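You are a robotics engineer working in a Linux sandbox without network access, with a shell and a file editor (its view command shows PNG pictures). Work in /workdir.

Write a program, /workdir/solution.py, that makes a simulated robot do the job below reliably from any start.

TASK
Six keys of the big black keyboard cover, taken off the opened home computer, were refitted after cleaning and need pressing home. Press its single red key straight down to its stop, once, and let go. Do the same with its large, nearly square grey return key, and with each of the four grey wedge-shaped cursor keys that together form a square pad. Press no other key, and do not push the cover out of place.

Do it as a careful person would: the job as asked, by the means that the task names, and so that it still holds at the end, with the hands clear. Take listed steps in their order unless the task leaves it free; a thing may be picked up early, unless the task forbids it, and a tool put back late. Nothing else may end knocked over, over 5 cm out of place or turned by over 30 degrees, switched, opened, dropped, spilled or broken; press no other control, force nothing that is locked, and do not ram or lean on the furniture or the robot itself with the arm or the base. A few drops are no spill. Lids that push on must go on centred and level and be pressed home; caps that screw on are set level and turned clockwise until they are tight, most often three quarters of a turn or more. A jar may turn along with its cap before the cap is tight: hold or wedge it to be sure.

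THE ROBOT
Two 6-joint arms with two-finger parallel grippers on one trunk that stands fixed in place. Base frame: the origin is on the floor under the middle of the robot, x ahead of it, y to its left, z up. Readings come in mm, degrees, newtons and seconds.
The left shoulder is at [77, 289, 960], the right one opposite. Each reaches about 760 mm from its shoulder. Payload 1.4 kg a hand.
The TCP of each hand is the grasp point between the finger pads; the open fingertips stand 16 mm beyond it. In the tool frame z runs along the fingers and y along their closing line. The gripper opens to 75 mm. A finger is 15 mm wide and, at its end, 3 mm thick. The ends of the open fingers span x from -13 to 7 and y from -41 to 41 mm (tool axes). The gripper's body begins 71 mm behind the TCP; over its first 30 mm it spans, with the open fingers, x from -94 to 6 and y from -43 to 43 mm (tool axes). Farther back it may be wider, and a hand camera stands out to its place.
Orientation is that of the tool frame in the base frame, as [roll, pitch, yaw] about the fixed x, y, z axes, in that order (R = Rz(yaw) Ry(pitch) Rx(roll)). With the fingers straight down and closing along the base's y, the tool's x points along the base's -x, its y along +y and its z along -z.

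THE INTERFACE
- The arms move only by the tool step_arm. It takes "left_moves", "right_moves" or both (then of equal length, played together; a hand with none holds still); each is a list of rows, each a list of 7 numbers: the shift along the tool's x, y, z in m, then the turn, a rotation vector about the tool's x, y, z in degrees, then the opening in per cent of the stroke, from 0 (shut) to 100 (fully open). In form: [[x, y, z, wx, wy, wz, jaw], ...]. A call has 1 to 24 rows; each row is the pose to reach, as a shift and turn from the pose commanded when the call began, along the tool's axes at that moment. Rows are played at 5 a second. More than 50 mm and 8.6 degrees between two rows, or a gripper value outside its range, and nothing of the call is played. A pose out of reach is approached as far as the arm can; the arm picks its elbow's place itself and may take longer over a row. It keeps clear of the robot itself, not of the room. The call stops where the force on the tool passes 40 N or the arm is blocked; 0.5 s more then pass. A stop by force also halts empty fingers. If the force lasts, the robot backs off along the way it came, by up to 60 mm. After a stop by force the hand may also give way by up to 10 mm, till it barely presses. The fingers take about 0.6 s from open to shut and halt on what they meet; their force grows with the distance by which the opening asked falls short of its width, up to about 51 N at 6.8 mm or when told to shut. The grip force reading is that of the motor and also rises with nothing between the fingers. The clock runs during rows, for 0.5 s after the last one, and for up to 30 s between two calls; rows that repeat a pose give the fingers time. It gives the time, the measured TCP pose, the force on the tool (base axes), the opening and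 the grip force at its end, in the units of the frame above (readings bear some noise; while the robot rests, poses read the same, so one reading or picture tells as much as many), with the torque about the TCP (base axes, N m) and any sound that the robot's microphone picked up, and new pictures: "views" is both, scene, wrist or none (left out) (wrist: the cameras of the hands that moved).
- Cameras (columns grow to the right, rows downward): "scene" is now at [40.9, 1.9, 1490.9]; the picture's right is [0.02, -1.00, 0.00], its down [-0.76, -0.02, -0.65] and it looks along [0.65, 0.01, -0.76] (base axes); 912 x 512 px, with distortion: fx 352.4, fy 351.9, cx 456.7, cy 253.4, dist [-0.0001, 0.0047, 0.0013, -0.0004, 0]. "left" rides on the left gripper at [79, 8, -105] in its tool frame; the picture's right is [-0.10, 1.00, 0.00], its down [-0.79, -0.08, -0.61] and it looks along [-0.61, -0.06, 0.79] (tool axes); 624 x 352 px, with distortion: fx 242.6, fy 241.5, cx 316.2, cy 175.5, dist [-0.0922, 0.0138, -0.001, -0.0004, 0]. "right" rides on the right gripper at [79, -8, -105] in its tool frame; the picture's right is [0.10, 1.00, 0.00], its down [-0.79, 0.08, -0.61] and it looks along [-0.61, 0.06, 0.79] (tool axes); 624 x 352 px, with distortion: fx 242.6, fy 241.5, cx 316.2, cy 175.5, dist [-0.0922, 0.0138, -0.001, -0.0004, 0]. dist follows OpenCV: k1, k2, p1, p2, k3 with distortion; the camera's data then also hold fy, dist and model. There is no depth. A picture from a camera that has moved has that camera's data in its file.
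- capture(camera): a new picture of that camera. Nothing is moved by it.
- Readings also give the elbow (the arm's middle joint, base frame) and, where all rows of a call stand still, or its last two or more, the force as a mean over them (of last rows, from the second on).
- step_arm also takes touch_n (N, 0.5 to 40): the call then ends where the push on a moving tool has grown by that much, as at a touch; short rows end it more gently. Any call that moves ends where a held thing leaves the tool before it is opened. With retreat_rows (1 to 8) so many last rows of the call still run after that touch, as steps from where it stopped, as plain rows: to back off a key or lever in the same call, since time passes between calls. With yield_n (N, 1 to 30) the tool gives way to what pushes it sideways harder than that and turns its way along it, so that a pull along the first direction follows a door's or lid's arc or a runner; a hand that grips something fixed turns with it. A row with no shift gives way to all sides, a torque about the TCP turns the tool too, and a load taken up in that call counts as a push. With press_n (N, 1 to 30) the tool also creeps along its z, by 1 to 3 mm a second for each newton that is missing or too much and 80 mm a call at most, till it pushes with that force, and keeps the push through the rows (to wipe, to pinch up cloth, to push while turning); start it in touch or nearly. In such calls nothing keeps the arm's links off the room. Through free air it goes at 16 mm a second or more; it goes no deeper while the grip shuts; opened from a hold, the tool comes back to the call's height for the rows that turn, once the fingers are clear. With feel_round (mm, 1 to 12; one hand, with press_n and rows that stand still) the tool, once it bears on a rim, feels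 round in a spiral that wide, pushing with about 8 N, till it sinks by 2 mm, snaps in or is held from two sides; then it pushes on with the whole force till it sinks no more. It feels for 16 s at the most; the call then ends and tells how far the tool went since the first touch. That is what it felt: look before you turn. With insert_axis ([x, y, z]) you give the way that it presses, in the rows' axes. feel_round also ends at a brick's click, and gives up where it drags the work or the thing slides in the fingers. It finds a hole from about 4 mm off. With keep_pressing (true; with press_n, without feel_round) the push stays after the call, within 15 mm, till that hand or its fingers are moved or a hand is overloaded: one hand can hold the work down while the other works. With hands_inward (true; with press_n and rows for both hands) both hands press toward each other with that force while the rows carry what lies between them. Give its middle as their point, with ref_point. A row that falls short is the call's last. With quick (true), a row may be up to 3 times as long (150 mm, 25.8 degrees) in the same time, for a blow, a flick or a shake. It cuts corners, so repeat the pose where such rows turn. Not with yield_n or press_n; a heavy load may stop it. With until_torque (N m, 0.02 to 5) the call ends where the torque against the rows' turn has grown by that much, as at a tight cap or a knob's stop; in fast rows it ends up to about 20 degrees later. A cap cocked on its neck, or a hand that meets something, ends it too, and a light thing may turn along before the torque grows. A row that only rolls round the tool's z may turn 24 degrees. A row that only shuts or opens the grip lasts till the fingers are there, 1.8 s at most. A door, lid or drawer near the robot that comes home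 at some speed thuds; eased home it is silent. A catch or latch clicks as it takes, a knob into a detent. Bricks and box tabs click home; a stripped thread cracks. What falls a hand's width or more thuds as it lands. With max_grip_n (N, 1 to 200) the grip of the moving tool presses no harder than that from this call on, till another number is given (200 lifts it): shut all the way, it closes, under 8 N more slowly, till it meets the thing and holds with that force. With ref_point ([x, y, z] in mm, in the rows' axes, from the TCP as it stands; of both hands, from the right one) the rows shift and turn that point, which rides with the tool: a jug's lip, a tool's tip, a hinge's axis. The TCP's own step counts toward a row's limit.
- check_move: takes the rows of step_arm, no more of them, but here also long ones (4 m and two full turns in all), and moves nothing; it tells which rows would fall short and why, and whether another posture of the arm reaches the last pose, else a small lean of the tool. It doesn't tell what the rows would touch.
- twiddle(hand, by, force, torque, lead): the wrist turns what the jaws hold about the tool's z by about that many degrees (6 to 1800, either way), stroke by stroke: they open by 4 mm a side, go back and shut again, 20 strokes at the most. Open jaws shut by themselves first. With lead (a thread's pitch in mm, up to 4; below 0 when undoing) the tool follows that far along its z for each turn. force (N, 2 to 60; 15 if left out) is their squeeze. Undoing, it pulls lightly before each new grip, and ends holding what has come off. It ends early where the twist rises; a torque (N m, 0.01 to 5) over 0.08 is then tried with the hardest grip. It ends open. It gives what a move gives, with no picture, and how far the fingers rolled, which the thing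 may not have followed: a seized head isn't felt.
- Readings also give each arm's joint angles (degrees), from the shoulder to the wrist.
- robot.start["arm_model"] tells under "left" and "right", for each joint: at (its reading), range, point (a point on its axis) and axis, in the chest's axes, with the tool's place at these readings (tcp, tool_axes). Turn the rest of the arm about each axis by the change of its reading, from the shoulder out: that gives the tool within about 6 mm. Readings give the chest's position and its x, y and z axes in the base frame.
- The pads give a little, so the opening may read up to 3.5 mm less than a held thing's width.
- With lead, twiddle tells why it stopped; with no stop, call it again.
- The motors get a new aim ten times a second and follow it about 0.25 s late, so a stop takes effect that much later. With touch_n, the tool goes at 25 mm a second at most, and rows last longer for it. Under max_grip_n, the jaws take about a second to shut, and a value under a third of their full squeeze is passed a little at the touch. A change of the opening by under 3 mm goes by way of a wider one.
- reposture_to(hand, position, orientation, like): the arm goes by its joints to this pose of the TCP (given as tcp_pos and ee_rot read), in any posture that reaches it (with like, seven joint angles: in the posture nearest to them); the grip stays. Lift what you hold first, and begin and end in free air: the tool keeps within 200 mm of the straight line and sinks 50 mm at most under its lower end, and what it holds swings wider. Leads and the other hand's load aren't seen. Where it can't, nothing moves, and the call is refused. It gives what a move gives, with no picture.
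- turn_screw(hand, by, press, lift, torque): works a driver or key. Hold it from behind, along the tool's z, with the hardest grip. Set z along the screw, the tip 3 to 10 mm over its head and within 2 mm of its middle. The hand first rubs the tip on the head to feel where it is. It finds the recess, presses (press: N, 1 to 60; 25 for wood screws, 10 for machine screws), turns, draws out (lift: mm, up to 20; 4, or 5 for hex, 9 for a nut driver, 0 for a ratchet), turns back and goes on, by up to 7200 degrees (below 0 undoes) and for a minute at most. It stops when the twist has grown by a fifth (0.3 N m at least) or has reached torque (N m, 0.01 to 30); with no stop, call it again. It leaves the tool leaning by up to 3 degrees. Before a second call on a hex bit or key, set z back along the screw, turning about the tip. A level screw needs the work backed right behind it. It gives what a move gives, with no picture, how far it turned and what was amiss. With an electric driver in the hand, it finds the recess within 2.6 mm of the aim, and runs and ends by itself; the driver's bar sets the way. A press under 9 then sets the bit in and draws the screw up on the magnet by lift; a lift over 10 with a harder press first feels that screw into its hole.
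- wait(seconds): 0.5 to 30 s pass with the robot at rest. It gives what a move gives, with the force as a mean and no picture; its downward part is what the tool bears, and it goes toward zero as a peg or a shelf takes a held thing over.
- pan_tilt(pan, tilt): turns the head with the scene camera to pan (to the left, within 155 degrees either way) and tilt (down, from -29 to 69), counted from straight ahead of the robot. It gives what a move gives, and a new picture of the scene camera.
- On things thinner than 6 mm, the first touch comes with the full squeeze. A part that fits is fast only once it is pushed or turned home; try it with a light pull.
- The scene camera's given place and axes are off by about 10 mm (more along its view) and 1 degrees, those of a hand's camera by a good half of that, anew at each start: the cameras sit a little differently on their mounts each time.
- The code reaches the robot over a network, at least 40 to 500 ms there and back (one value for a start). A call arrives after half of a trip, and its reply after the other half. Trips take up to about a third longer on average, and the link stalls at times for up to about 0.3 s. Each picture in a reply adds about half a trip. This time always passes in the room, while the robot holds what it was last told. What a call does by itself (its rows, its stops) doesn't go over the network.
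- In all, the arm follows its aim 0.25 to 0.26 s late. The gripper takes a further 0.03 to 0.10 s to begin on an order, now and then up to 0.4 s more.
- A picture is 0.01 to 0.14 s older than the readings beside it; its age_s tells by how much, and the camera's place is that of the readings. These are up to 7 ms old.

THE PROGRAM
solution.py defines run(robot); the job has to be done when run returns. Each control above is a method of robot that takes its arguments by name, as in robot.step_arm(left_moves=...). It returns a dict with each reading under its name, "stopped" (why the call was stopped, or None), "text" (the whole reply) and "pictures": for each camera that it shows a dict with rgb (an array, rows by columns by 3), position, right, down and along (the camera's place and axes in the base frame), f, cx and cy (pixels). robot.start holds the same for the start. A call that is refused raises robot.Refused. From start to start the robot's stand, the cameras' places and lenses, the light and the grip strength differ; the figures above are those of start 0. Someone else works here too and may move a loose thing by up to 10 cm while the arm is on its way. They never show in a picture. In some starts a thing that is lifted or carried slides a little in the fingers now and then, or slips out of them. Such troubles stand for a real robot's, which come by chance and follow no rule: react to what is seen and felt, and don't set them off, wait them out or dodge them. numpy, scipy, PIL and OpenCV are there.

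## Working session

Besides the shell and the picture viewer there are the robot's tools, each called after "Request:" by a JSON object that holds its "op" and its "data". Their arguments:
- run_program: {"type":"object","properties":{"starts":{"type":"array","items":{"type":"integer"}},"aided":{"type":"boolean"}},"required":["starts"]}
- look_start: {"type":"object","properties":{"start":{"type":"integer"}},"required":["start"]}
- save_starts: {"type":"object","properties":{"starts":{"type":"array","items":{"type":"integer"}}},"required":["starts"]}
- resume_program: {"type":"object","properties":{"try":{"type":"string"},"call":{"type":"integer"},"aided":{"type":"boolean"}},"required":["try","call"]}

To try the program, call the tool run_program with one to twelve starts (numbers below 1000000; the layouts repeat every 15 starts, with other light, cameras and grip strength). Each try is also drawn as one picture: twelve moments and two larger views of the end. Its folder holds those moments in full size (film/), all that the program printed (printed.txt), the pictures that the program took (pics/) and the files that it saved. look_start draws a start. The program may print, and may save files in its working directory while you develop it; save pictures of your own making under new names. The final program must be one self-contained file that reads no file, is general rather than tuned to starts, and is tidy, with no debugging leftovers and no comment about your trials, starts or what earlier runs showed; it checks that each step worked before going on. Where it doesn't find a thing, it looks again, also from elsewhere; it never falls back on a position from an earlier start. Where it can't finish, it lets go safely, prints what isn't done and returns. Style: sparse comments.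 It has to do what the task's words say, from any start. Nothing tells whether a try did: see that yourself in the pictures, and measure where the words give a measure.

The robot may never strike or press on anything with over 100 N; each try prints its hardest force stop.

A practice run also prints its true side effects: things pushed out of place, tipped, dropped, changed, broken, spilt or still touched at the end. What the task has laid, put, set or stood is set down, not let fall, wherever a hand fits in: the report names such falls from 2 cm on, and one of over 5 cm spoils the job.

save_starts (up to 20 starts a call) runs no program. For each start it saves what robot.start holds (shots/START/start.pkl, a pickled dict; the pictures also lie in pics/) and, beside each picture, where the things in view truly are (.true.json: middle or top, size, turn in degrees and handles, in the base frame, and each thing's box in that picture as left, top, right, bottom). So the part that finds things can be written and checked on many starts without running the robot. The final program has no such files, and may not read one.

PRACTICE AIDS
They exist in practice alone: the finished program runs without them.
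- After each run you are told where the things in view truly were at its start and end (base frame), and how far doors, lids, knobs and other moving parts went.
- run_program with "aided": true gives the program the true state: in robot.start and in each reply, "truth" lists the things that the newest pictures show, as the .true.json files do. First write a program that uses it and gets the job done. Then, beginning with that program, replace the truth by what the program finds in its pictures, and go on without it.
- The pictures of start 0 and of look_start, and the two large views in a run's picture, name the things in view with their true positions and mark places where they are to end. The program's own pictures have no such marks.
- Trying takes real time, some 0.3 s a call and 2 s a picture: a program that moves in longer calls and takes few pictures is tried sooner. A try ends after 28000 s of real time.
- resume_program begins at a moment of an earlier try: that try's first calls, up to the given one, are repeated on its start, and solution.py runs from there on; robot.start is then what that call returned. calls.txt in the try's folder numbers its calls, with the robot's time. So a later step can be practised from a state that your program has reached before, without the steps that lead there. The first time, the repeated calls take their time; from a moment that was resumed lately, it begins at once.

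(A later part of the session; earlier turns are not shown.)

View /workdir/v/a.png

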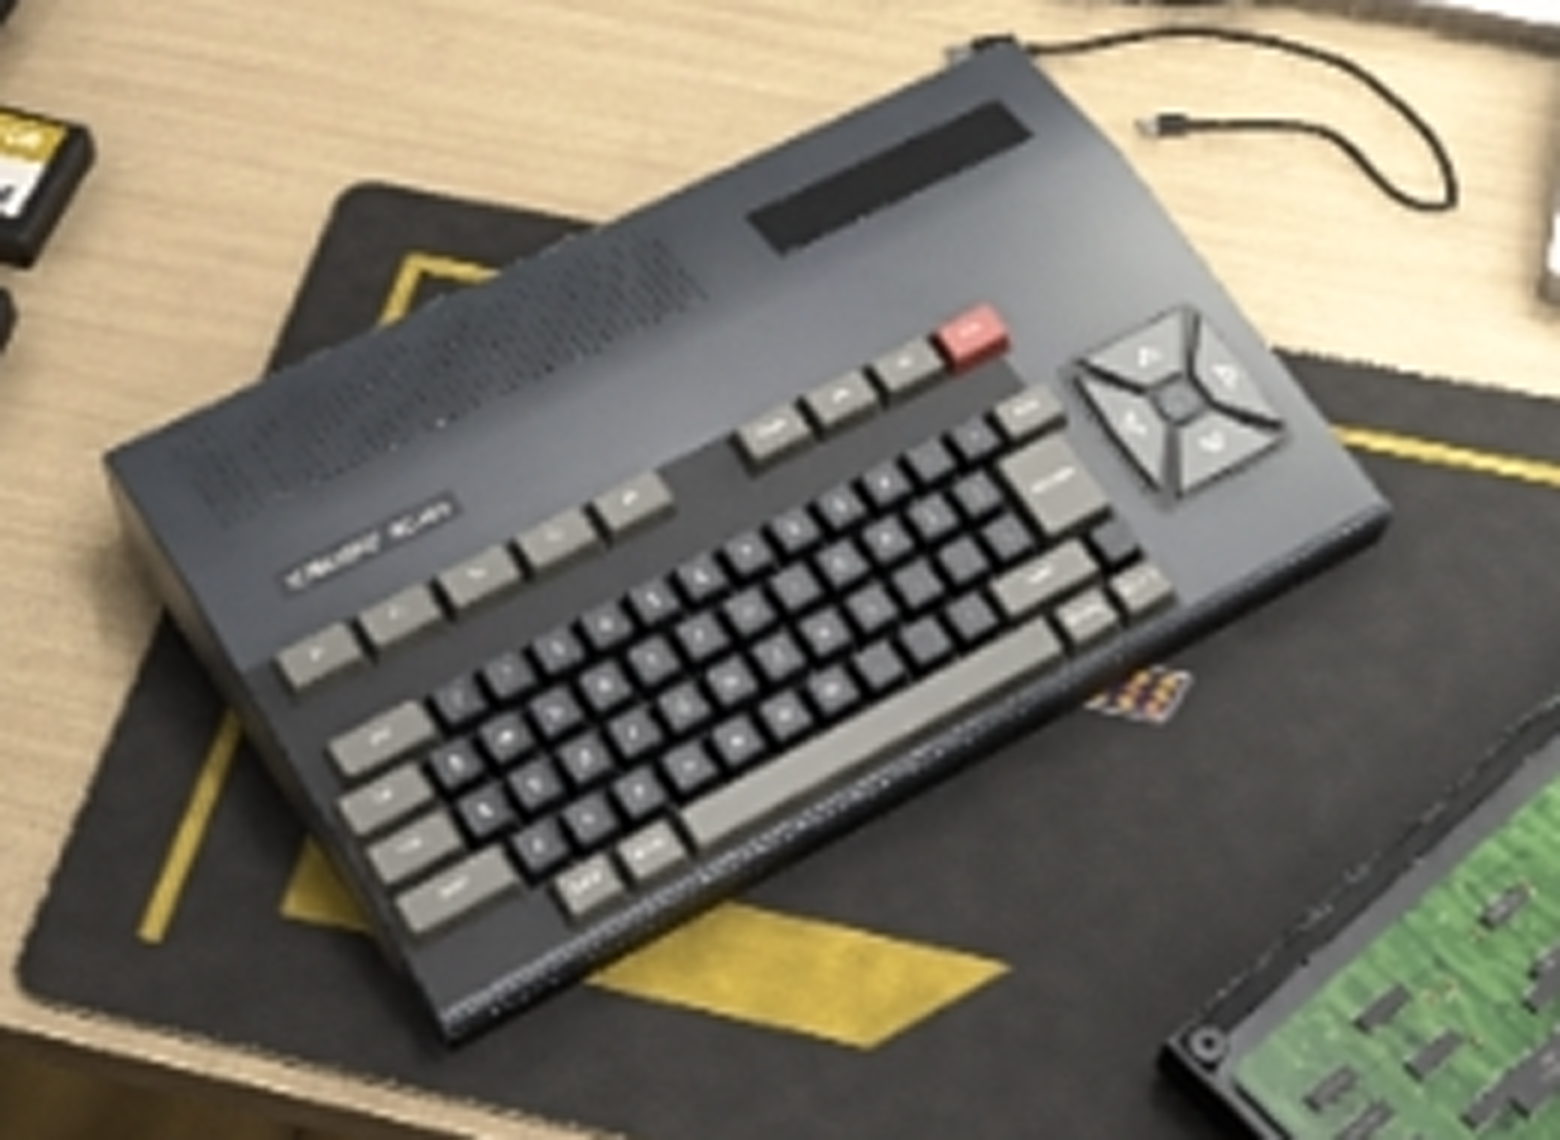

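View /workdir/v/b.png

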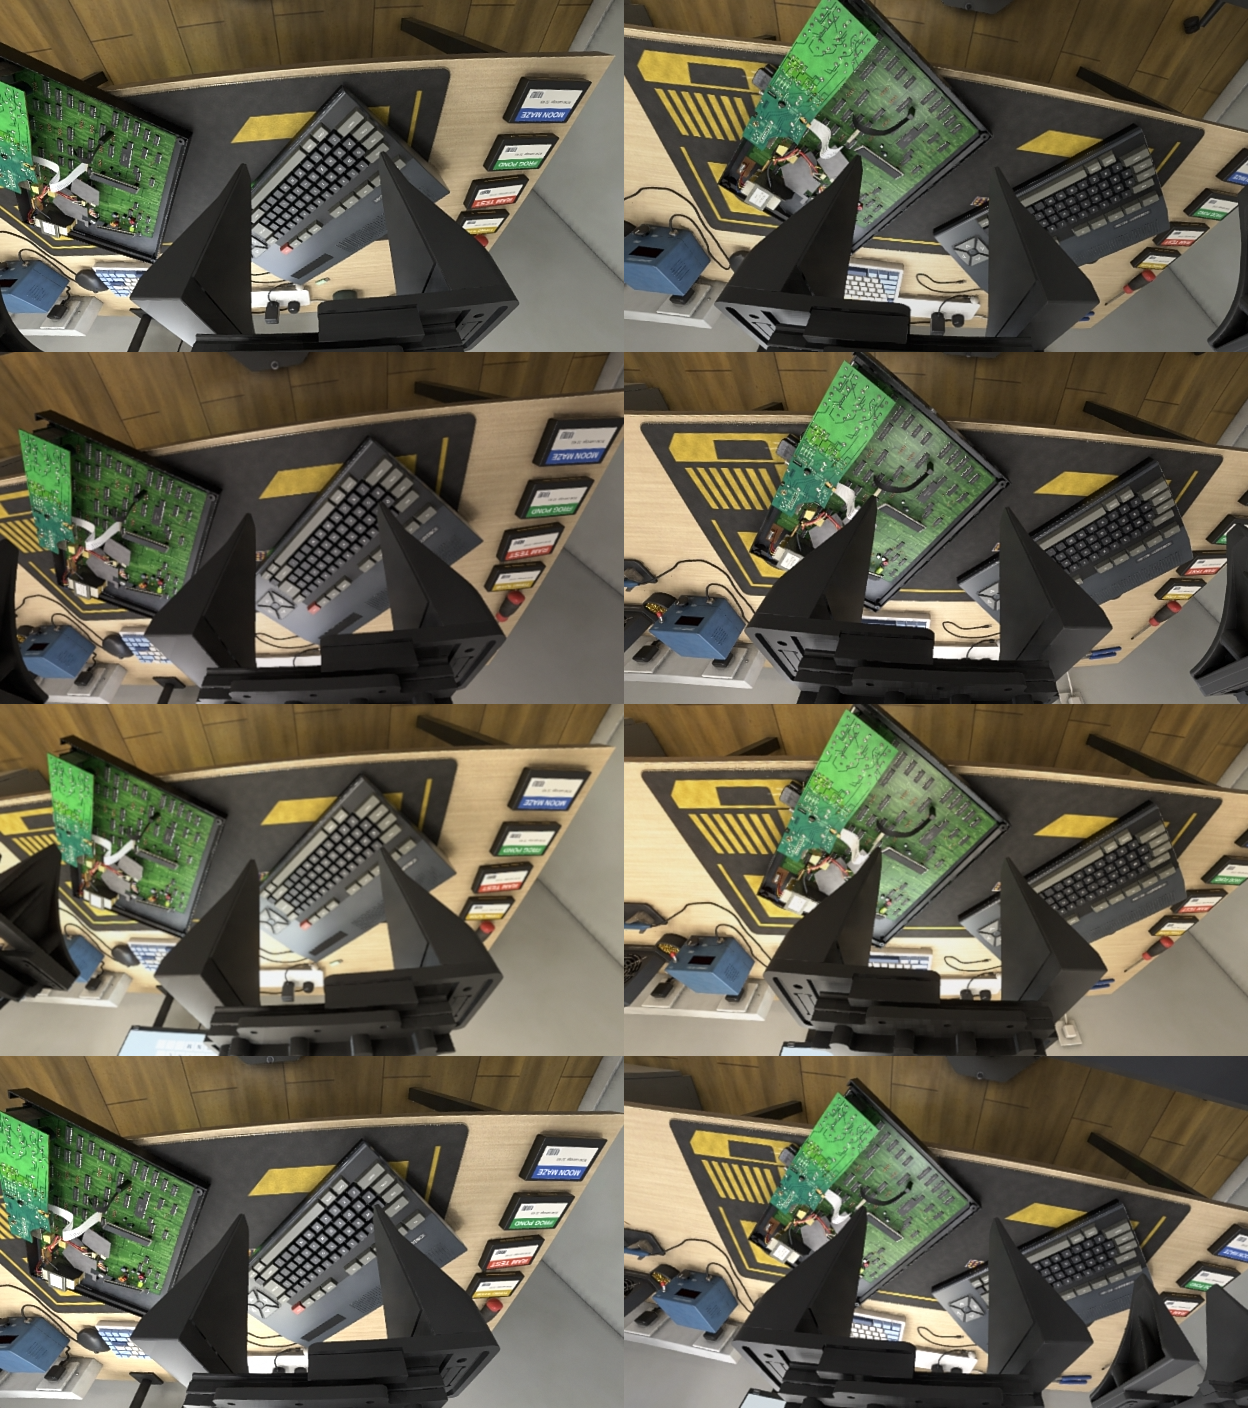

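```bash
cd /workdir; cat > kin.py <<'E'
import numpy as np
from scipy.spatial.transform import Rotation as Rot
from scipy.optimize import least_squares
def rv(v): return Rot.from_rotvec(v).as_matrix()
class Arm:
    def __init__(s,start,hand):
        m=start['arm_model'][hand]
        s.at=np.array(m['at']);s.rng=np.array(m['range']);s.pt=np.array(m['point']);s.ax=np.array(m['axis'])
        s.tcp=np.array(m['tcp']);s.R0=Rot.from_matrix(np.array(m['tool_axes']).T).as_matrix()
        s.chest=np.array(start['chest position'])
    def fk(s,q):
        R=np.eye(3);t=np.zeros(3)
        for a,p,d in zip(s.ax,s.pt,np.radians(np.array(q)-s.at)):
            if not a.any(): continue
            r=rv(a/np.linalg.norm(a)*d)
            t=t+R@(p-r@p);R=R@r
        return R@s.tcp+t+s.chest,R@s.R0
E
cat > t1.py <<'E'
import pickle,numpy as np
from kin import *
np.set_printoptions(precision=1,suppress=True,linewidth=200)
s=pickle.load(open('shots/0/start.pkl','rb'))
s2=pickle.load(open('shots/2/start.pkl','rb'))
for h in('left','right'):
    A=Arm(s,h);p,R=A.fk(s2[h+'_joint angles']);print(p,s2[h+'_tcp_pos'],Rot.from_matrix(R).as_euler('xyz',degrees=True),s2[h+'_ee_rot'],s2[h+'_joint angles'])
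n=np.array([.13,.14,-.98]);n/=np.linalg.norm(n)
for h in('right','left'):
  A=Arm(s,h)
  for P in ([669,-13,802],[685,-75,793],[619,87,802],[635,25,793],[619,37,802],[635,-56,789]):
    for j7 in (-110,-90,90,110):
      for j4 in (150,):
        def f(x):
            q=[x[0],x[1],0,x[2],x[3],x[4],j7];p,R=A.fk(q)
            return np.r_[p+16*R[:,2]-P,(R[:,2]-n)*3]
        r=least_squares(f,[30,40,100,40,90],bounds=([-148,-88,2,-88,2],[173,118,j4,88,178]))
        x=r.x;q=[x[0],x[1],0,x[2],x[3],x[4],j7];p,R=A.fk(q)
        print(h,P,np.array(q),'lean',round(np.degrees(np.arccos(R[:,2]@n)),1),'x',np.round(R[:,0]*100),'err',np.linalg.norm(r.fun[:3]).round(1))
E
python3 t1.py
```

```text
[ 266.1  454.3 1002.2] [266.6, 454.5, 1002.2] [ 179.3   -0.2 -179.8] [179.3, -0.2, -179.8] [-31.3, 4.7, 0.0, 94.7, 80.4, 90.7, -31.1]
[ 287.1 -169.8 1033.1] [286.9, -169.8, 1032.6] [179.5   0.2 179.8] [179.5, 0.1, 179.8] [25.4, 7.0, 0.0, 85.0, 87.6, 89.6, 25.6]
right [669, -13, 802] [  27.7   83.3    0.    13.8   53.5   86.2 -110. ] lean 18.9 x [ 73. -68.  11.] err 0.0
right [669, -13, 802] [ 27.9  83.3   0.   13.8  50.2  85.9 -90. ] lean 22.2 x [ 50. -86.  -6.] err 0.0
right [669, -13, 802] [20.5 84.   0.  13.8 49.3 86.4 90. ] lean 23.0 x [-38.  92.   5.] err 0.0
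right [669, -13, 802] [ 20.6  83.9   0.   13.8  52.7  85.9 110. ] lean 19.6 x [-8. 97. 23.] err 0.0
right [685, -75, 793] [  22.1   83.7    0.    13.8   55.6   85.4 -110. ] lean 16.9 x [ 67. -74.   9.] err 0.0
right [685, -75, 793] [ 22.3  83.7   0.   13.8  52.3  85.2 -90. ] lean 20.2 x [ 42. -91.  -7.] err 0.0
right [685, -75, 793] [14.7 84.4  0.  13.8 51.3 85.2 90. ] lean 21.1 x [-29.  95.   7.] err 0.0
right [685, -75, 793] [ 14.8  84.4   0.   13.8  54.7  84.8 110. ] lean 17.7 x [ 2. 97. 23.] err 0.0
right [619, 87, 802] [  37.6   83.9    0.    13.8   51.3   87.7 -110. ] lean 20.2 x [ 82. -55.  14.] err 0.0
right [619, 87, 802] [ 37.7  83.9   0.   13.8  48.   87.4 -90. ] lean 23.5 x [ 63. -77.  -4.] err 0.0
right [619, 87, 802] [30.5 84.2  0.  13.8 47.4 88.2 90. ] lean 24.0 x [-52.  85.   3.] err 0.0
right [619, 87, 802] [ 30.6  84.2   0.   13.8  50.8  87.8 110. ] lean 20.6 x [-24.  95.  21.] err 0.0
right [635, 25, 793] [  32.3   83.5    0.    13.8   56.7   87.2 -110. ] lean 15.4 x [ 78. -62.  11.] err 0.0
right [635, 25, 793] [ 32.5  83.5   0.   13.8  53.3  87.  -90. ] lean 18.7 x [ 56. -83.  -5.] err 0.0
right [635, 25, 793] [24.7 84.1  0.  13.8 52.6 86.6 90. ] lean 19.3 x [-44.  89.   5.] err 0.0
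right [635, 25, 793] [ 24.9  84.    0.   13.8  56.1  86.3 110. ] lean 15.9 x [-14.  97.  21.] err 0.0
right [619, 37, 802] [  34.    82.2    0.    13.8   59.6   87.6 -110. ] lean 13.7 x [ 80. -59.  11.] err 0.0
right [619, 37, 802] [ 34.2  82.2   0.   13.8  56.2  87.5 -90. ] lean 17.0 x [ 58. -81.  -4.] err 0.0
right [619, 37, 802] [26.3 82.7  0.  13.8 55.7 86.6 90. ] lean 17.5 x [-47.  88.   5.] err 0.0
right [619, 37, 802] [ 26.4  82.6   0.   13.8  59.1  86.3 110. ] lean 14.1 x [-16.  97.  20.] err 0.0
right [635, -56, 789] [  25.7   82.1    0.    13.8   66.5   86.2 -110. ] lean 7.4 x [ 72. -70.   4.] err 0.0
right [635, -56, 789] [ 25.9  82.1   0.   13.8  63.1  86.3 -90. ] lean 10.6 x [ 46. -89.  -6.] err 0.0
right [635, -56, 789] [17.4 82.9  0.  13.8 62.5 84.6 90. ] lean 11.2 x [-33.  94.   9.] err 0.0
right [635, -56, 789] [ 17.6  82.8   0.   13.8  65.9  84.5 110. ] lean 7.8 x [ 0. 98. 19.] err 0.0
left [669, -13, 802] [  32.9   85.3    0.    13.8   48.2   98.7 -110. ] lean 30.5 x [68. 67. 30.] err 0.0
left [669, -13, 802] [ 33.   85.3   0.   13.8  44.7  97.9 -90. ] lean 34.0 x [47. 88. 11.] err 0.0
left [669, -13, 802] [ 26.5  83.9   0.   13.8  46.9 101.   90. ] lean 31.7 x [-34. -93. -16.] err 0.0
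left [669, -13, 802] [ 26.6  83.9   0.   13.8  50.2 100.7 110. ] lean 28.5 x [  -7. -100.    3.] err 0.0
left [685, -75, 793] [  35.3   90.1    0.    13.8   30.7   94.2 -110. ] lean 44.1 x [70. 66. 29.] err 0.0
left [685, -75, 793] [ 35.2  90.    0.   13.8  27.5  93.2 -90. ] lean 47.5 x [54. 84.  4.] err 0.0
left [685, -75, 793] [ 30.8  88.9   0.   13.8  29.8 102.9  90. ] lean 44.2 x [-36. -92. -15.] err 0.0
left [685, -75, 793] [ 30.8  89.    0.   13.8  33.  102.2 110. ] lean 41.0 x [-14. -99.  10.] err 0.0
left [619, 87, 802] [  28.1   81.2    0.    13.8   73.6  100.9 -110. ] lean 8.5 x [70. 67. 24.] err 0.0
left [619, 87, 802] [ 28.3  81.3   0.   13.8  70.  100.9 -90. ] lean 11.9 x [42. 89. 18.] err 0.0
left [619, 87, 802] [19.6 79.6  0.  13.8 71.  99.6 90. ] lean 11.1 x [-29. -94. -16.] err 0.0
left [619, 87, 802] [ 19.9  79.6   0.   13.8  74.3  99.7 110. ] lean 7.9 x [   3. -100.   -8.] err 0.0
left [635, 25, 793] [  32.2   83.6    0.    13.8   62.1  100.6 -110. ] lean 18.1 x [71. 64. 28.] err 0.0
left [635, 25, 793] [ 32.4  83.6   0.   13.8  58.6 100.3 -90. ] lean 21.6 x [47. 87. 16.] err 0.0
left [635, 25, 793] [ 24.5  82.    0.   13.8  60.2 100.   90. ] lean 20.1 x [-34. -93. -16.] err 0.0
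left [635, 25, 793] [ 24.7  82.    0.   13.8  63.5 100.  110. ] lean 16.9 x [  -4. -100.   -3.] err 0.0
left [619, 37, 802] [  32.2   81.8    0.    13.8   68.3  101.  -110. ] lean 13.8 x [73. 63. 27.] err 0.0
left [619, 37, 802] [ 32.4  81.9   0.   13.8  64.8 100.9 -90. ] lean 17.2 x [47. 86. 18.] err 0.0
left [619, 37, 802] [24.1 80.2  0.  13.8 66.1 99.9 90. ] lean 16.1 x [-35. -92. -16.] err 0.0
left [619, 37, 802] [ 24.3  80.2   0.   13.8  69.4  99.9 110. ] lean 12.9 x [  -4. -100.   -6.] err 0.0
left [635, -56, 789] [  37.7   86.1    0.    13.8   49.9   99.1 -110. ] lean 28.9 x [74. 60. 30.] err 0.0
left [635, -56, 789] [ 37.7  86.1   0.   13.8  46.4  98.4 -90. ] lean 32.4 x [54. 83. 12.] err 0.0
left [635, -56, 789] [ 31.1  84.7   0.   13.8  48.6 101.   90. ] lean 30.1 x [-42. -89. -16.] err 0.0
left [635, -56, 789] [ 31.2  84.7   0.   13.8  51.9 100.7 110. ] lean 27.0 x [-15. -99.   2.] err 0.0
```

```bash
cd /workdir; cat > solution.py <<'E'
import numpy as np, pickle, os, sys
from scipy.spatial.transform import Rotation as Rot
from scipy.optimize import least_squares
np.set_printoptions(precision=1,suppress=True,linewidth=200)
def rv(v): return Rot.from_rotvec(v).as_matrix()
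class Arm:
    def __init__(s,start,hand):
        m=start['arm_model'][hand]
        s.at=np.array(m['at']);s.rng=np.array(m['range']);s.pt=np.array(m['point']);s.ax=np.array(m['axis'])
        s.tcp=np.array(m['tcp']);s.R0=Rot.from_matrix(np.array(m['tool_axes']).T).as_matrix()
        s.chest=np.array(start['chest position'])
    def fk(s,q):
        R=np.eye(3);t=np.zeros(3)
        for a,p,d in zip(s.ax,s.pt,np.radians(np.array(q)-s.at)):
            if not a.any(): continue
            r=rv(a/np.linalg.norm(a)*d)
            t=t+R@(p-r@p);R=R@r
        return R@s.tcp+t+s.chest,R@s.R0
def run(robot):
    print(os.getcwd(),os.listdir('.'))
    log=[]
    def L(tag,r):
        log.append((tag,r));print(tag,r['clock'],r['stopped'],r['right_tcp_pos'],r['right_ee_rot'],r['right_ft_force'],r['right_joint angles'],r['right_gripper_width']);return r
    S=robot.start
    T={t['name']:np.array(t['centre']) for t in S['truth']}
    n=np.array([.13,.14,-.98]);n/=np.linalg.norm(n)
    A=Arm(S,'right')
    def plan(P,j7):
        def f(x):
            q=[x[0],x[1],0,x[2],x[3],x[4],j7];p,R=A.fk(q)
            return np.r_[p+16*R[:,2]-P,(R[:,2]-n)*3]
        x=least_squares(f,[30,40,100,40,90],bounds=([-148,-88,38,-88,2],[173,118,170,88,178])).x
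        q=[x[0],x[1],0,x[2],x[3],x[4],j7]
        return (q,)+A.fk(q)
    try:
        r=L('left',robot.reposture_to(hand='left',position=[270,450,1020],orientation=[180,0,180]));print(r['text'])
        r=L('right',robot.reposture_to(hand='right',position=[270,-450,1020],orientation=[180,0,180]))
        r=L('scene',robot.pan_tilt(pan=0,tilt=52))
        P=(T['computer return key']+T['computer second stop key']+T['computer cursor left key'])/3
        for j7 in(-105,100):
            q,p,R=plan(P,j7)
            e=Rot.from_matrix(R).as_euler('xyz',degrees=True)
            print(q,p,e)
            r=L('hover',robot.reposture_to(hand='right',position=list(p-n*120),orientation=list(e)))
            r=L('open',robot.step_arm(right_moves=[[0,0,0,0,0,0,100]]*2,views='both'));print(r['text'])
            r=L('shut',robot.step_arm(right_moves=[[0,0,0,0,0,0,0]]*4,views='wrist'))
            for k in range(3):
                d=R.T@n*.03
                r=L('down',robot.step_arm(right_moves=[[*(d*(i+1)/4),0,0,0,0] for i in range(4)],views='both' if k==2 else 'wrist'))
            r=L('up',robot.step_arm(right_moves=[[*(-d*(i+1)/2),0,0,0,0] for i in range(10)]))
    finally:
        pickle.dump(log,open('log.pkl','wb'))
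E
```

```text
(no output)
```

Request:
{"op": "run_program", "data": {"starts": [0], "aided": true}}

```text
start 0: the program ran to its end; ended at 31 s after 17 calls; force stops 0; side effects: none; picture: runs/002_start0/film.png
truly, at the start (base frame, mm): computer second stop key middle [669.0, -13.0, 802.0], slid to -0.0 (shut 0.0, open 4.0); computer return key middle [619.0, -52.0, 790.0], slid to -0.0 (shut 0.0, open 4.0); computer cursor up key middle [685.0, -75.0, 793.0], slid to -0.0 (shut 0.0, open 4.0); computer cursor right key middle [685.0, -106.0, 789.0], slid to -0.0 (shut 0.0, open 4.0); computer cursor down key middle [654.0, -106.0, 785.0], slid to -0.0 (shut 0.0, open 4.0); computer cursor left key middle [654.0, -75.0, 789.0], slid to -0.0 (shut 0.0, open 4.0); computer second shift key middle [415.0, 108.0, 784.0], slid to -0.0 (shut 0.0, open 4.0); computer ctrl key middle [425.0, 125.0, 788.0], slid to -0.0 (shut 0.0, open 4.0); computer tab key middle [438.0, 138.0, 791.0], slid to -0.0 (shut 0.0, open 4.0); computer letter a key middle [443.0, 106.0, 788.0], slid to -0.0 (shut 0.0, open 4.0); computer letter z key middle [437.0, 86.0, 784.0], slid to -0.0 (shut 0.0, open 4.0); computer caps key middle [429.0, 68.0, 780.0], slid to -0.0 (shut 0.0, open 4.0); computer letter q key middle [457.0, 120.0, 791.0], slid to -0.0 (shut 0.0, open 4.0); computer esc key middle [458.0, 145.0, 795.0], slid to -0.0 (shut 0.0, open 4.0); computer letter s key middle [457.0, 93.0, 788.0], slid to -0.0 (shut 0.0, open 4.0); computer letter x key middle [451.0, 73.0, 784.0], slid to -0.0 (shut 0.0, open 4.0)
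truly, at the end (base frame, mm): computer second stop key middle [669.0, -13.0, 802.0], slid to -0.0 (shut 0.0, open 4.0); computer return key middle [619.0, -52.0, 790.0], slid to -0.0 (shut 0.0, open 4.0); computer cursor up key middle [685.0, -75.0, 793.0], slid to -0.0 (shut 0.0, open 4.0); computer cursor right key middle [685.0, -106.0, 789.0], slid to -0.0 (shut 0.0, open 4.0); computer cursor down key middle [654.0, -106.0, 785.0], slid to -0.0 (shut 0.0, open 4.0); computer cursor left key middle [654.0, -75.0, 789.0], slid to -0.0 (shut 0.0, open 4.0); computer back key middle [645.0, -38.0, 795.0], slid to -0.0 (shut 0.0, open 4.0); computer equals key middle [628.0, -22.0, 795.0], slid to -0.0 (shut 0.0, open 4.0); computer close-bracket key middle [606.0, -27.0, 791.0], slid to -0.0 (shut 0.0, open 4.0); computer tilde key middle [604.0, -77.0, 784.0], slid to -0.0 (shut 0.0, open 4.0); computer backslash key middle [593.0, -40.0, 788.0], slid to -0.0 (shut 0.0, open 4.0); computer minus key middle [614.0, -8.0, 795.0], slid to -0.0 (shut 0.0, open 4.0); computer del key middle [649.0, 7.0, 802.0], slid to -0.0 (shut 0.0, open 4.0); computer shift key middle [582.0, -55.0, 784.0], slid to -0.0 (shut 0.0, open 4.0); computer open-bracket key middle [593.0, -14.0, 791.0], slid to -0.0 (shut 0.0, open 4.0); computer select key middle [589.0, -89.0, 780.0], slid to -0.0 (shut 0.0, open 4.0)
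truly, parts that move: computer second stop key slides from 0 (shut) to 4 (open) mm: -0 at the start, -0 to -0 on the way, -0 at the end; computer return key slides from 0 (shut) to 4 (open) mm: -0 at the start, -0 to -0 on the way, -0 at the end; computer cursor up key slides from 0 (shut) to 4 (open) mm: -0 at the start, -0 to -0 on the way, -0 at the end; computer cursor right key slides from 0 (shut) to 4 (open) mm: -0 at the start, -0 to -0 on the way, -0 at the end; computer cursor down key slides from 0 (shut) to 4 (open) mm: -0 at the start, -0 to -0 on the way, -0 at the end; computer cursor left key slides from 0 (shut) to 4 (open) mm: -0 at the start, -0 to -0 on the way, -0 at the end; computer second shift key slides from 0 (shut) to 4 (open) mm: -0 at the start, -0 to -0 on the way, -0 at the end; computer ctrl key slides from 0 (shut) to 4 (open) mm: -0 at the start, -0 to -0 on the way, -0 at the end
None [624.9, -68.0, 918.9] [-155.9, -2.5, -48.9] [1.8, 1.2, -0.2] [25.1, 62.7, 0.0, 28.5, 64.9, 85.8, -105.6] 0.0
down 11.5 None [630.7, -63.6, 899.0] [-155.0, -2.8, -48.9] [6.0, 2.3, 2.2] [25.3, 62.5, 0.0, 33.9, 58.8, 85.8, -105.5] 0.0
down 13.1 None [636.0, -59.6, 878.2] [-154.2, -3.0, -48.8] [2.4, 1.1, 3.4] [25.4, 63.4, 0.0, 37.3, 53.8, 85.8, -105.5] 0.0
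down 14.7 None [639.2, -56.2, 846.7] [-154.6, -2.9, -48.8] [-4.4, -2.9, 0.9] [25.6, 66.1, 0.0, 38.9, 49.7, 85.9, -105.3] 0.0
up 17.3 None [621.0, -69.6, 952.7] [-154.7, -2.8, -49.0] [-3.9, -1.8, -0.2] [25.2, 63.5, 0.0, 19.4, 72.0, 85.8, -105.6] 0.0
[np.float64(18.060096191430993), np.float64(71.61430055514609), 0, np.float64(38.00000000038312), np.float64(44.81882237019622), np.float64(85.07476083607624), 100] [641.2 -50.1 808. ] [155.4  -8.7 101.1]
hover 19.6 None [624.6, -65.0, 923.4] [155.6, -8.4, 101.1] [6.9, 2.1, 1.8] [17.1, 63.3, 0.0, 27.8, 63.7, 84.9, 99.0] 0.0
open 21.1 None [624.6, -66.1, 920.8] [155.8, -8.5, 101.1] [0.9, 0.5, -0.4] [17.0, 63.3, 0.0, 28.4, 63.3, 84.7, 98.9] 75.0
clock: 21.1
left_tcp_pos: [271.9, 451.9, 1018.7]
left_ee_rot: [179.6, -0.2, 180.0]
left_ft_force: [2.1, 0.5, 0.6]
left_mean force: [1.42, 0.95, 0.53]
left_moment: [0.08, -0.01, 0.0]
left_gripper_width: 75.1
left_grasp_force: 0.0
left_joint angles: [-30.5, 6.0, 0.0, 89.5, 84.5, 90.4, -30.4]
left_elbow: [101.2, 324.0, 1223.5]
right_tcp_pos: [624.6, -66.1, 920.8]
right_ee_rot: [155.8, -8.5, 101.1]
right_ft_force: [0.9, 0.5, -0.4]
right_mean force: [1.79, 0.78, 0.02]
right_moment: [0.01, 0.0, -0.03]
right_gripper_width: 75.0
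right_grasp_force: 0.0
right_joint angles: [17.0, 63.3, 0.0, 28.4, 63.3, 84.7, 98.9]
right_elbow: [304.8, -225.7, 1077.8]
right joints allow a turn about the tool's z of: [10.0, 0.0]
chest position: [-0.1, -0.0, 960.1]
chest axes: [[1.0, 0.0, 0.0], [0.0, 1.0, 0.0], [0.0, 0.0, 1.0]]
head pan, tilt: [0.0, 51.9]
shut 23.5 None [624.7, -66.1, 921.1] [155.8, -8.6, 101.2] [-2.7, -1.3, -1.7] [17.0, 63.3, 0.0, 28.4, 63.3, 84.6, 98.9] 0.1
down 25.2 None [629.7, -62.1, 899.0] [155.1, -8.7, 101.4] [6.9, 1.3, 1.3] [17.2, 63.1, 0.0, 34.2, 56.9, 84.6, 98.9] 0.1
down 26.8 None [634.7, -59.5, 878.0] [154.4, -8.8, 101.6] [1.6, -0.2, 0.5] [17.3, 63.8, 0.0, 37.9, 51.8, 84.6, 99.0] 0.1
down 28.4 None [637.9, -56.4, 845.2] [154.9, -8.8, 101.4] [-10.0, -3.9, 1.5] [17.5, 66.7, 0.0, 39.4, 47.8, 84.6, 99.2] 0.1
up 31.4 None [620.5, -70.5, 960.4] [154.5, -8.7, 101.2] [0.4, 0.0, 0.6] [16.7, 65.0, 0.0, 16.3, 72.4, 84.5, 98.8] 0.1
```

```bash
cd /workdir; ls -R runs; cat runs/002_start0/printed.txt | head -70; cat runs/002_start0/calls.txt
```

```text
runs:
002_start0

runs/002_start0:
calls.txt
film
film.png
log.pkl
pics
printed.txt
solution.py

runs/002_start0/film:
00_0s.png
01_4s.png
02_4s.png
03_7s.png
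04_13s.png
05_15s.png
06_15s.png
07_21s.png
08_27s.png
09_28s.png
10_28s.png
11_31s.png

runs/002_start0/pics:
000_left.json
000_left.png
000_right.json
000_right.png
000_scene.json
000_scene.png
003_scene.json
003_scene.png
005_right.json
005_right.png
005_scene.json
005_scene.png
006_right.json
006_right.png
007_right.json
007_right.png
008_right.json
008_right.png
010_right.json
010_right.png
010_scene.json
010_scene.png
013_right.json
013_right.png
013_scene.json
013_scene.png
014_right.json
014_right.png
015_right.json
015_right.png
016_right.json
016_right.png
018_right.json
018_right.png
018_scene.json
018_scene.png
/workdir/runs/002_start0 ['.link', 'solution.py', 'printed.txt', 'pics']
left 1.6 None [305.9, -134.0, 1002.0] [-179.9, 0.3, -179.8] [0.9, 0.4, -0.1] [29.9, 13.7, 0.0, 84.2, 82.0, 90.2, 29.7] 74.8
clock: 1.6
left_tcp_pos: [273.4, 453.0, 1018.5]
left_ee_rot: [179.4, 0.3, -179.9]
left_ft_force: [5.1, 2.8, 3.1]
left_moment: [0.1, 0.0, 0.03]
left_gripper_width: 75.1
left_grasp_force: 0.0
left_joint angles: [-30.6, 6.0, 0.0, 89.4, 84.0, 90.3, -30.5]
left_elbow: [101.2, 324.0, 1223.5]
right_tcp_pos: [305.9, -134.0, 1002.0]
right_ee_rot: [-179.9, 0.3, -179.8]
right_ft_force: [0.9, 0.4, -0.1]
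right_moment: [0.01, 0.03, -0.02]
right_gripper_width: 74.8
right_grasp_force: 0.1
right_joint angles: [29.9, 13.7, 0.0, 84.2, 82.0, 90.2, 29.7]
right_elbow: [129.5, -258.3, 1217.3]
chest position: [-0.1, -0.0, 960.1]
chest axes: [[1.0, 0.0001, 0.0], [-0.0001, 1.0, 0.0], [0.0, 0.0, 1.0]]
head pan, tilt: [1.3, 49.8]
right 3.2 None [271.7, -451.8, 1019.3] [-179.5, 0.0, 179.9] [0.5, 0.2, -0.3] [-30.5, 5.9, 0.0, 89.5, 84.4, 90.4, -30.4] 74.8
scene 4.4 None [271.6, -451.8, 1019.3] [-179.5, 0.0, 179.9] [2.2, -1.1, 1.3] [-30.5, 5.9, 0.0, 89.5, 84.4, 90.4, -30.4] 74.8
[np.float64(26.043471007302827), np.float64(70.88457322457418), 0, np.float64(38.00000000000001), np.float64(46.431841186831704), np.float64(86.18842020205227), -105] [641.8 -50.6 808.2] [-155.2   -2.9  -48.8]
hover 6.4 None [624.0, -61.6, 928.8] [-154.7, -2.9, -48.4] [7.8, 3.7, 1.8] [25.7, 61.6, 0.0, 28.9, 64.4, 85.8, -105.6] 74.8
open 7.5 None [625.9, -66.7, 928.5] [-154.8, -2.8, -48.9] [1.3, 0.3, 0.7] [25.2, 61.6, 0.0, 28.9, 64.4, 85.8, -105.6] 74.8
clock: 7.5
left_tcp_pos: [272.2, 452.0, 1018.7]
left_ee_rot: [179.6, -0.2, 180.0]
left_ft_force: [1.0, 1.7, 1.5]
left_mean force: [1.09, 1.12, 0.44]
left_moment: [0.02, -0.06, 0.04]
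left_gripper_width: 75.1
left_grasp_force: 0.1
left_joint angles: [-30.5, 6.0, 0.0, 89.4, 84.5, 90.4, -30.4]
left_elbow: [101.2, 324.0, 1223.5]
right_tcp_pos: [625.9, -66.7, 928.5]
right_ee_rot: [-154.8, -2.8, -48.9]
right_ft_force: [1.3, 0.3, 0.7]
right_mean force: [1.02, 0.56, 1.06]
right_moment: [0.01, 0.01, 0.03]
right_gripper_width: 74.8
right_grasp_force: 0.0
right_joint angles: [25.2, 61.6, 0.0, 28.9, 64.4, 85.8, -105.6]
right_elbow: [287.1, -196.5, 1088.4]
right joints allow a turn about the tool's z of: [0.0, -10.0]
chest position: [-0.1, -0.0, 960.1]
chest axes: [[1.0, 0.0, 0.0], [0.0, 1.0, 0.0], [0.0, 0.0, 1.0]]
head pan, tilt: [0.0, 51.9]
shut 9.8 None [624.9, -68.0, 918.9] [-155.9, -2.5, -48.9] [1.8, 1.2, -0.2] [25.1, 62.7, 0.0, 28.5, 64.9, 85.8, -105.6] 0.0
down 11.5 None [630.7, -63.6, 899.0] [-155.0, -2.8, -48.9] [6.0, 2.3, 2.2] [25.3, 62.5, 0.0, 33.9, 58.8, 85.8, -105.5] 0.0
down 13.1 None [636.0, -59.6, 878.2] [-154.2, -3.0, -48.8] [2.4, 1.1, 3.4] [25.4, 63.4, 0.0, 37.3, 53.8, 85.8, -105.5] 0.0
down 14.7 None [639.2, -56.2, 846.7] [-154.6, -2.9, -48.8] [-4.4, -2.9, 0.9] [25.6, 66.1, 0.0, 38.9, 49.7, 85.9, -105.3] 0.0
up 17.3 None [621.0, -69.6, 952.7] [-154.7, -2.8, -49.0] [-3.9, -1.8, -0.2] [25.2, 63.5, 0.0, 19.4, 72.0, 85.8, -105.6] 0.0
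[np.float64(18.060096191430993), np.float64(71.61430055514609), 0, np.float64(38.00000000038312), np.float64(44.81882237019622), np.float64(85.07476083607624), 100] [641.2 -50.1 808. ] [155.4  -8.7 101.1]
hover 19.6 None [624.6, -65.0, 923.4] [155.6, -8.4, 101.1] [6.9, 2.1, 1.8] [17.1, 63.3, 0.0, 27.8, 63.7, 84.9, 99.0] 0.0
open 21.1 None [624.6, -66.1, 920.8] [155.8, -8.5, 101.1] [0.9, 0.5, -0.4] [17.0, 63.3, 0.0, 28.4, 63.3, 84.7, 98.9] 75.0
clock: 21.1
left_tcp_pos: [271.9, 451.9, 1018.7]
left_ee_rot: [179.6, -0.2, 180.0]
left_ft_force: [2.1, 0.5, 0.6]
left_mean force: [1.42, 0.95, 0.53]
left_moment: [0.08, -0.01, 0.0]
left_gripper_width: 75.1
left_grasp_force: 0.0
left_joint angles: [-30.5, 6.0, 0.0, 89.5, 84.5, 90.4, -30.4]
left_elbow: [101.2, 324.0, 1223.5]
right_tcp_pos: [624.6, -66.1, 920.8]
right_ee_rot: [155.8, -8.5, 101.1]
1 1.6 s reposture_to
2 3.2 s reposture_to
3 4.4 s pan_tilt
4 6.4 s reposture_to
5 7.5 s step_arm
6 9.8 s step_arm
7 11.5 s step_arm
8 13.1 s step_arm
9 14.7 s step_arm
10 17.3 s step_arm
11 19.6 s reposture_to
12 21.1 s step_arm
13 23.5 s step_arm
14 25.2 s step_arm
15 26.8 s step_arm
16 28.4 s step_arm
17 31.4 s step_arm
```

View /workdir/runs/002_start0/film.png

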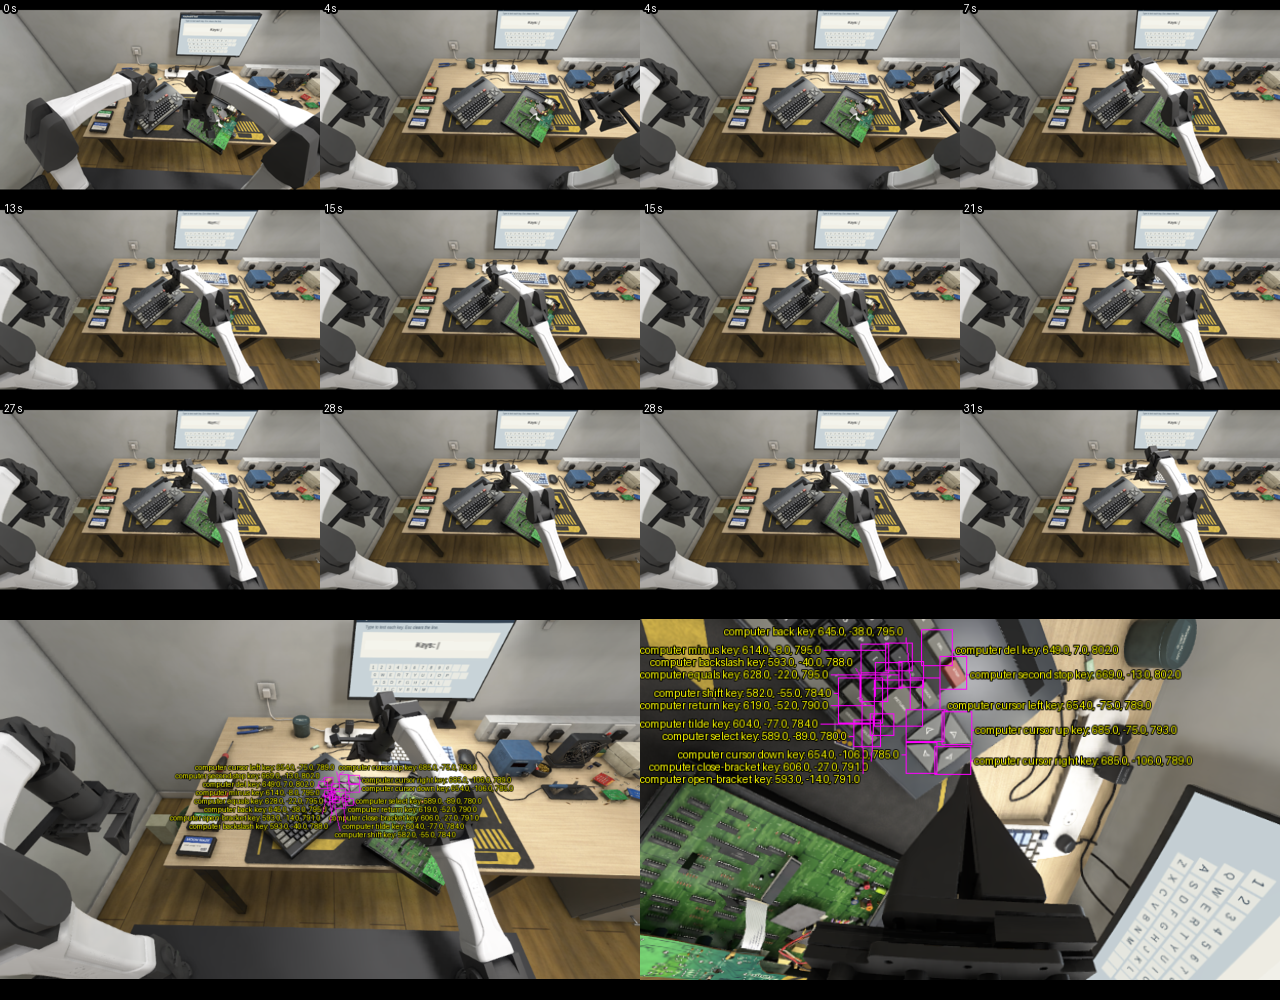

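```bash
cd /workdir; python3 -c "
import cv2,numpy as np
d='runs/002_start0/pics/'
ims=[cv2.imread(d+f'{i:03d}_right.png') for i in (5,13,6,14,7,15,8,16,10,18)]
cv2.imwrite('v/b.png',np.vstack([np.hstack(ims[r*2:r*2+2]) for r in range(5)]))
cv2.imwrite('v/a.png',np.vstack([cv2.resize(i,None,fx=2.5,fy=2.5,interpolation=cv2.INTER_CUBIC) for i in ims[8:]]))
"
```

```text
(no output)
```

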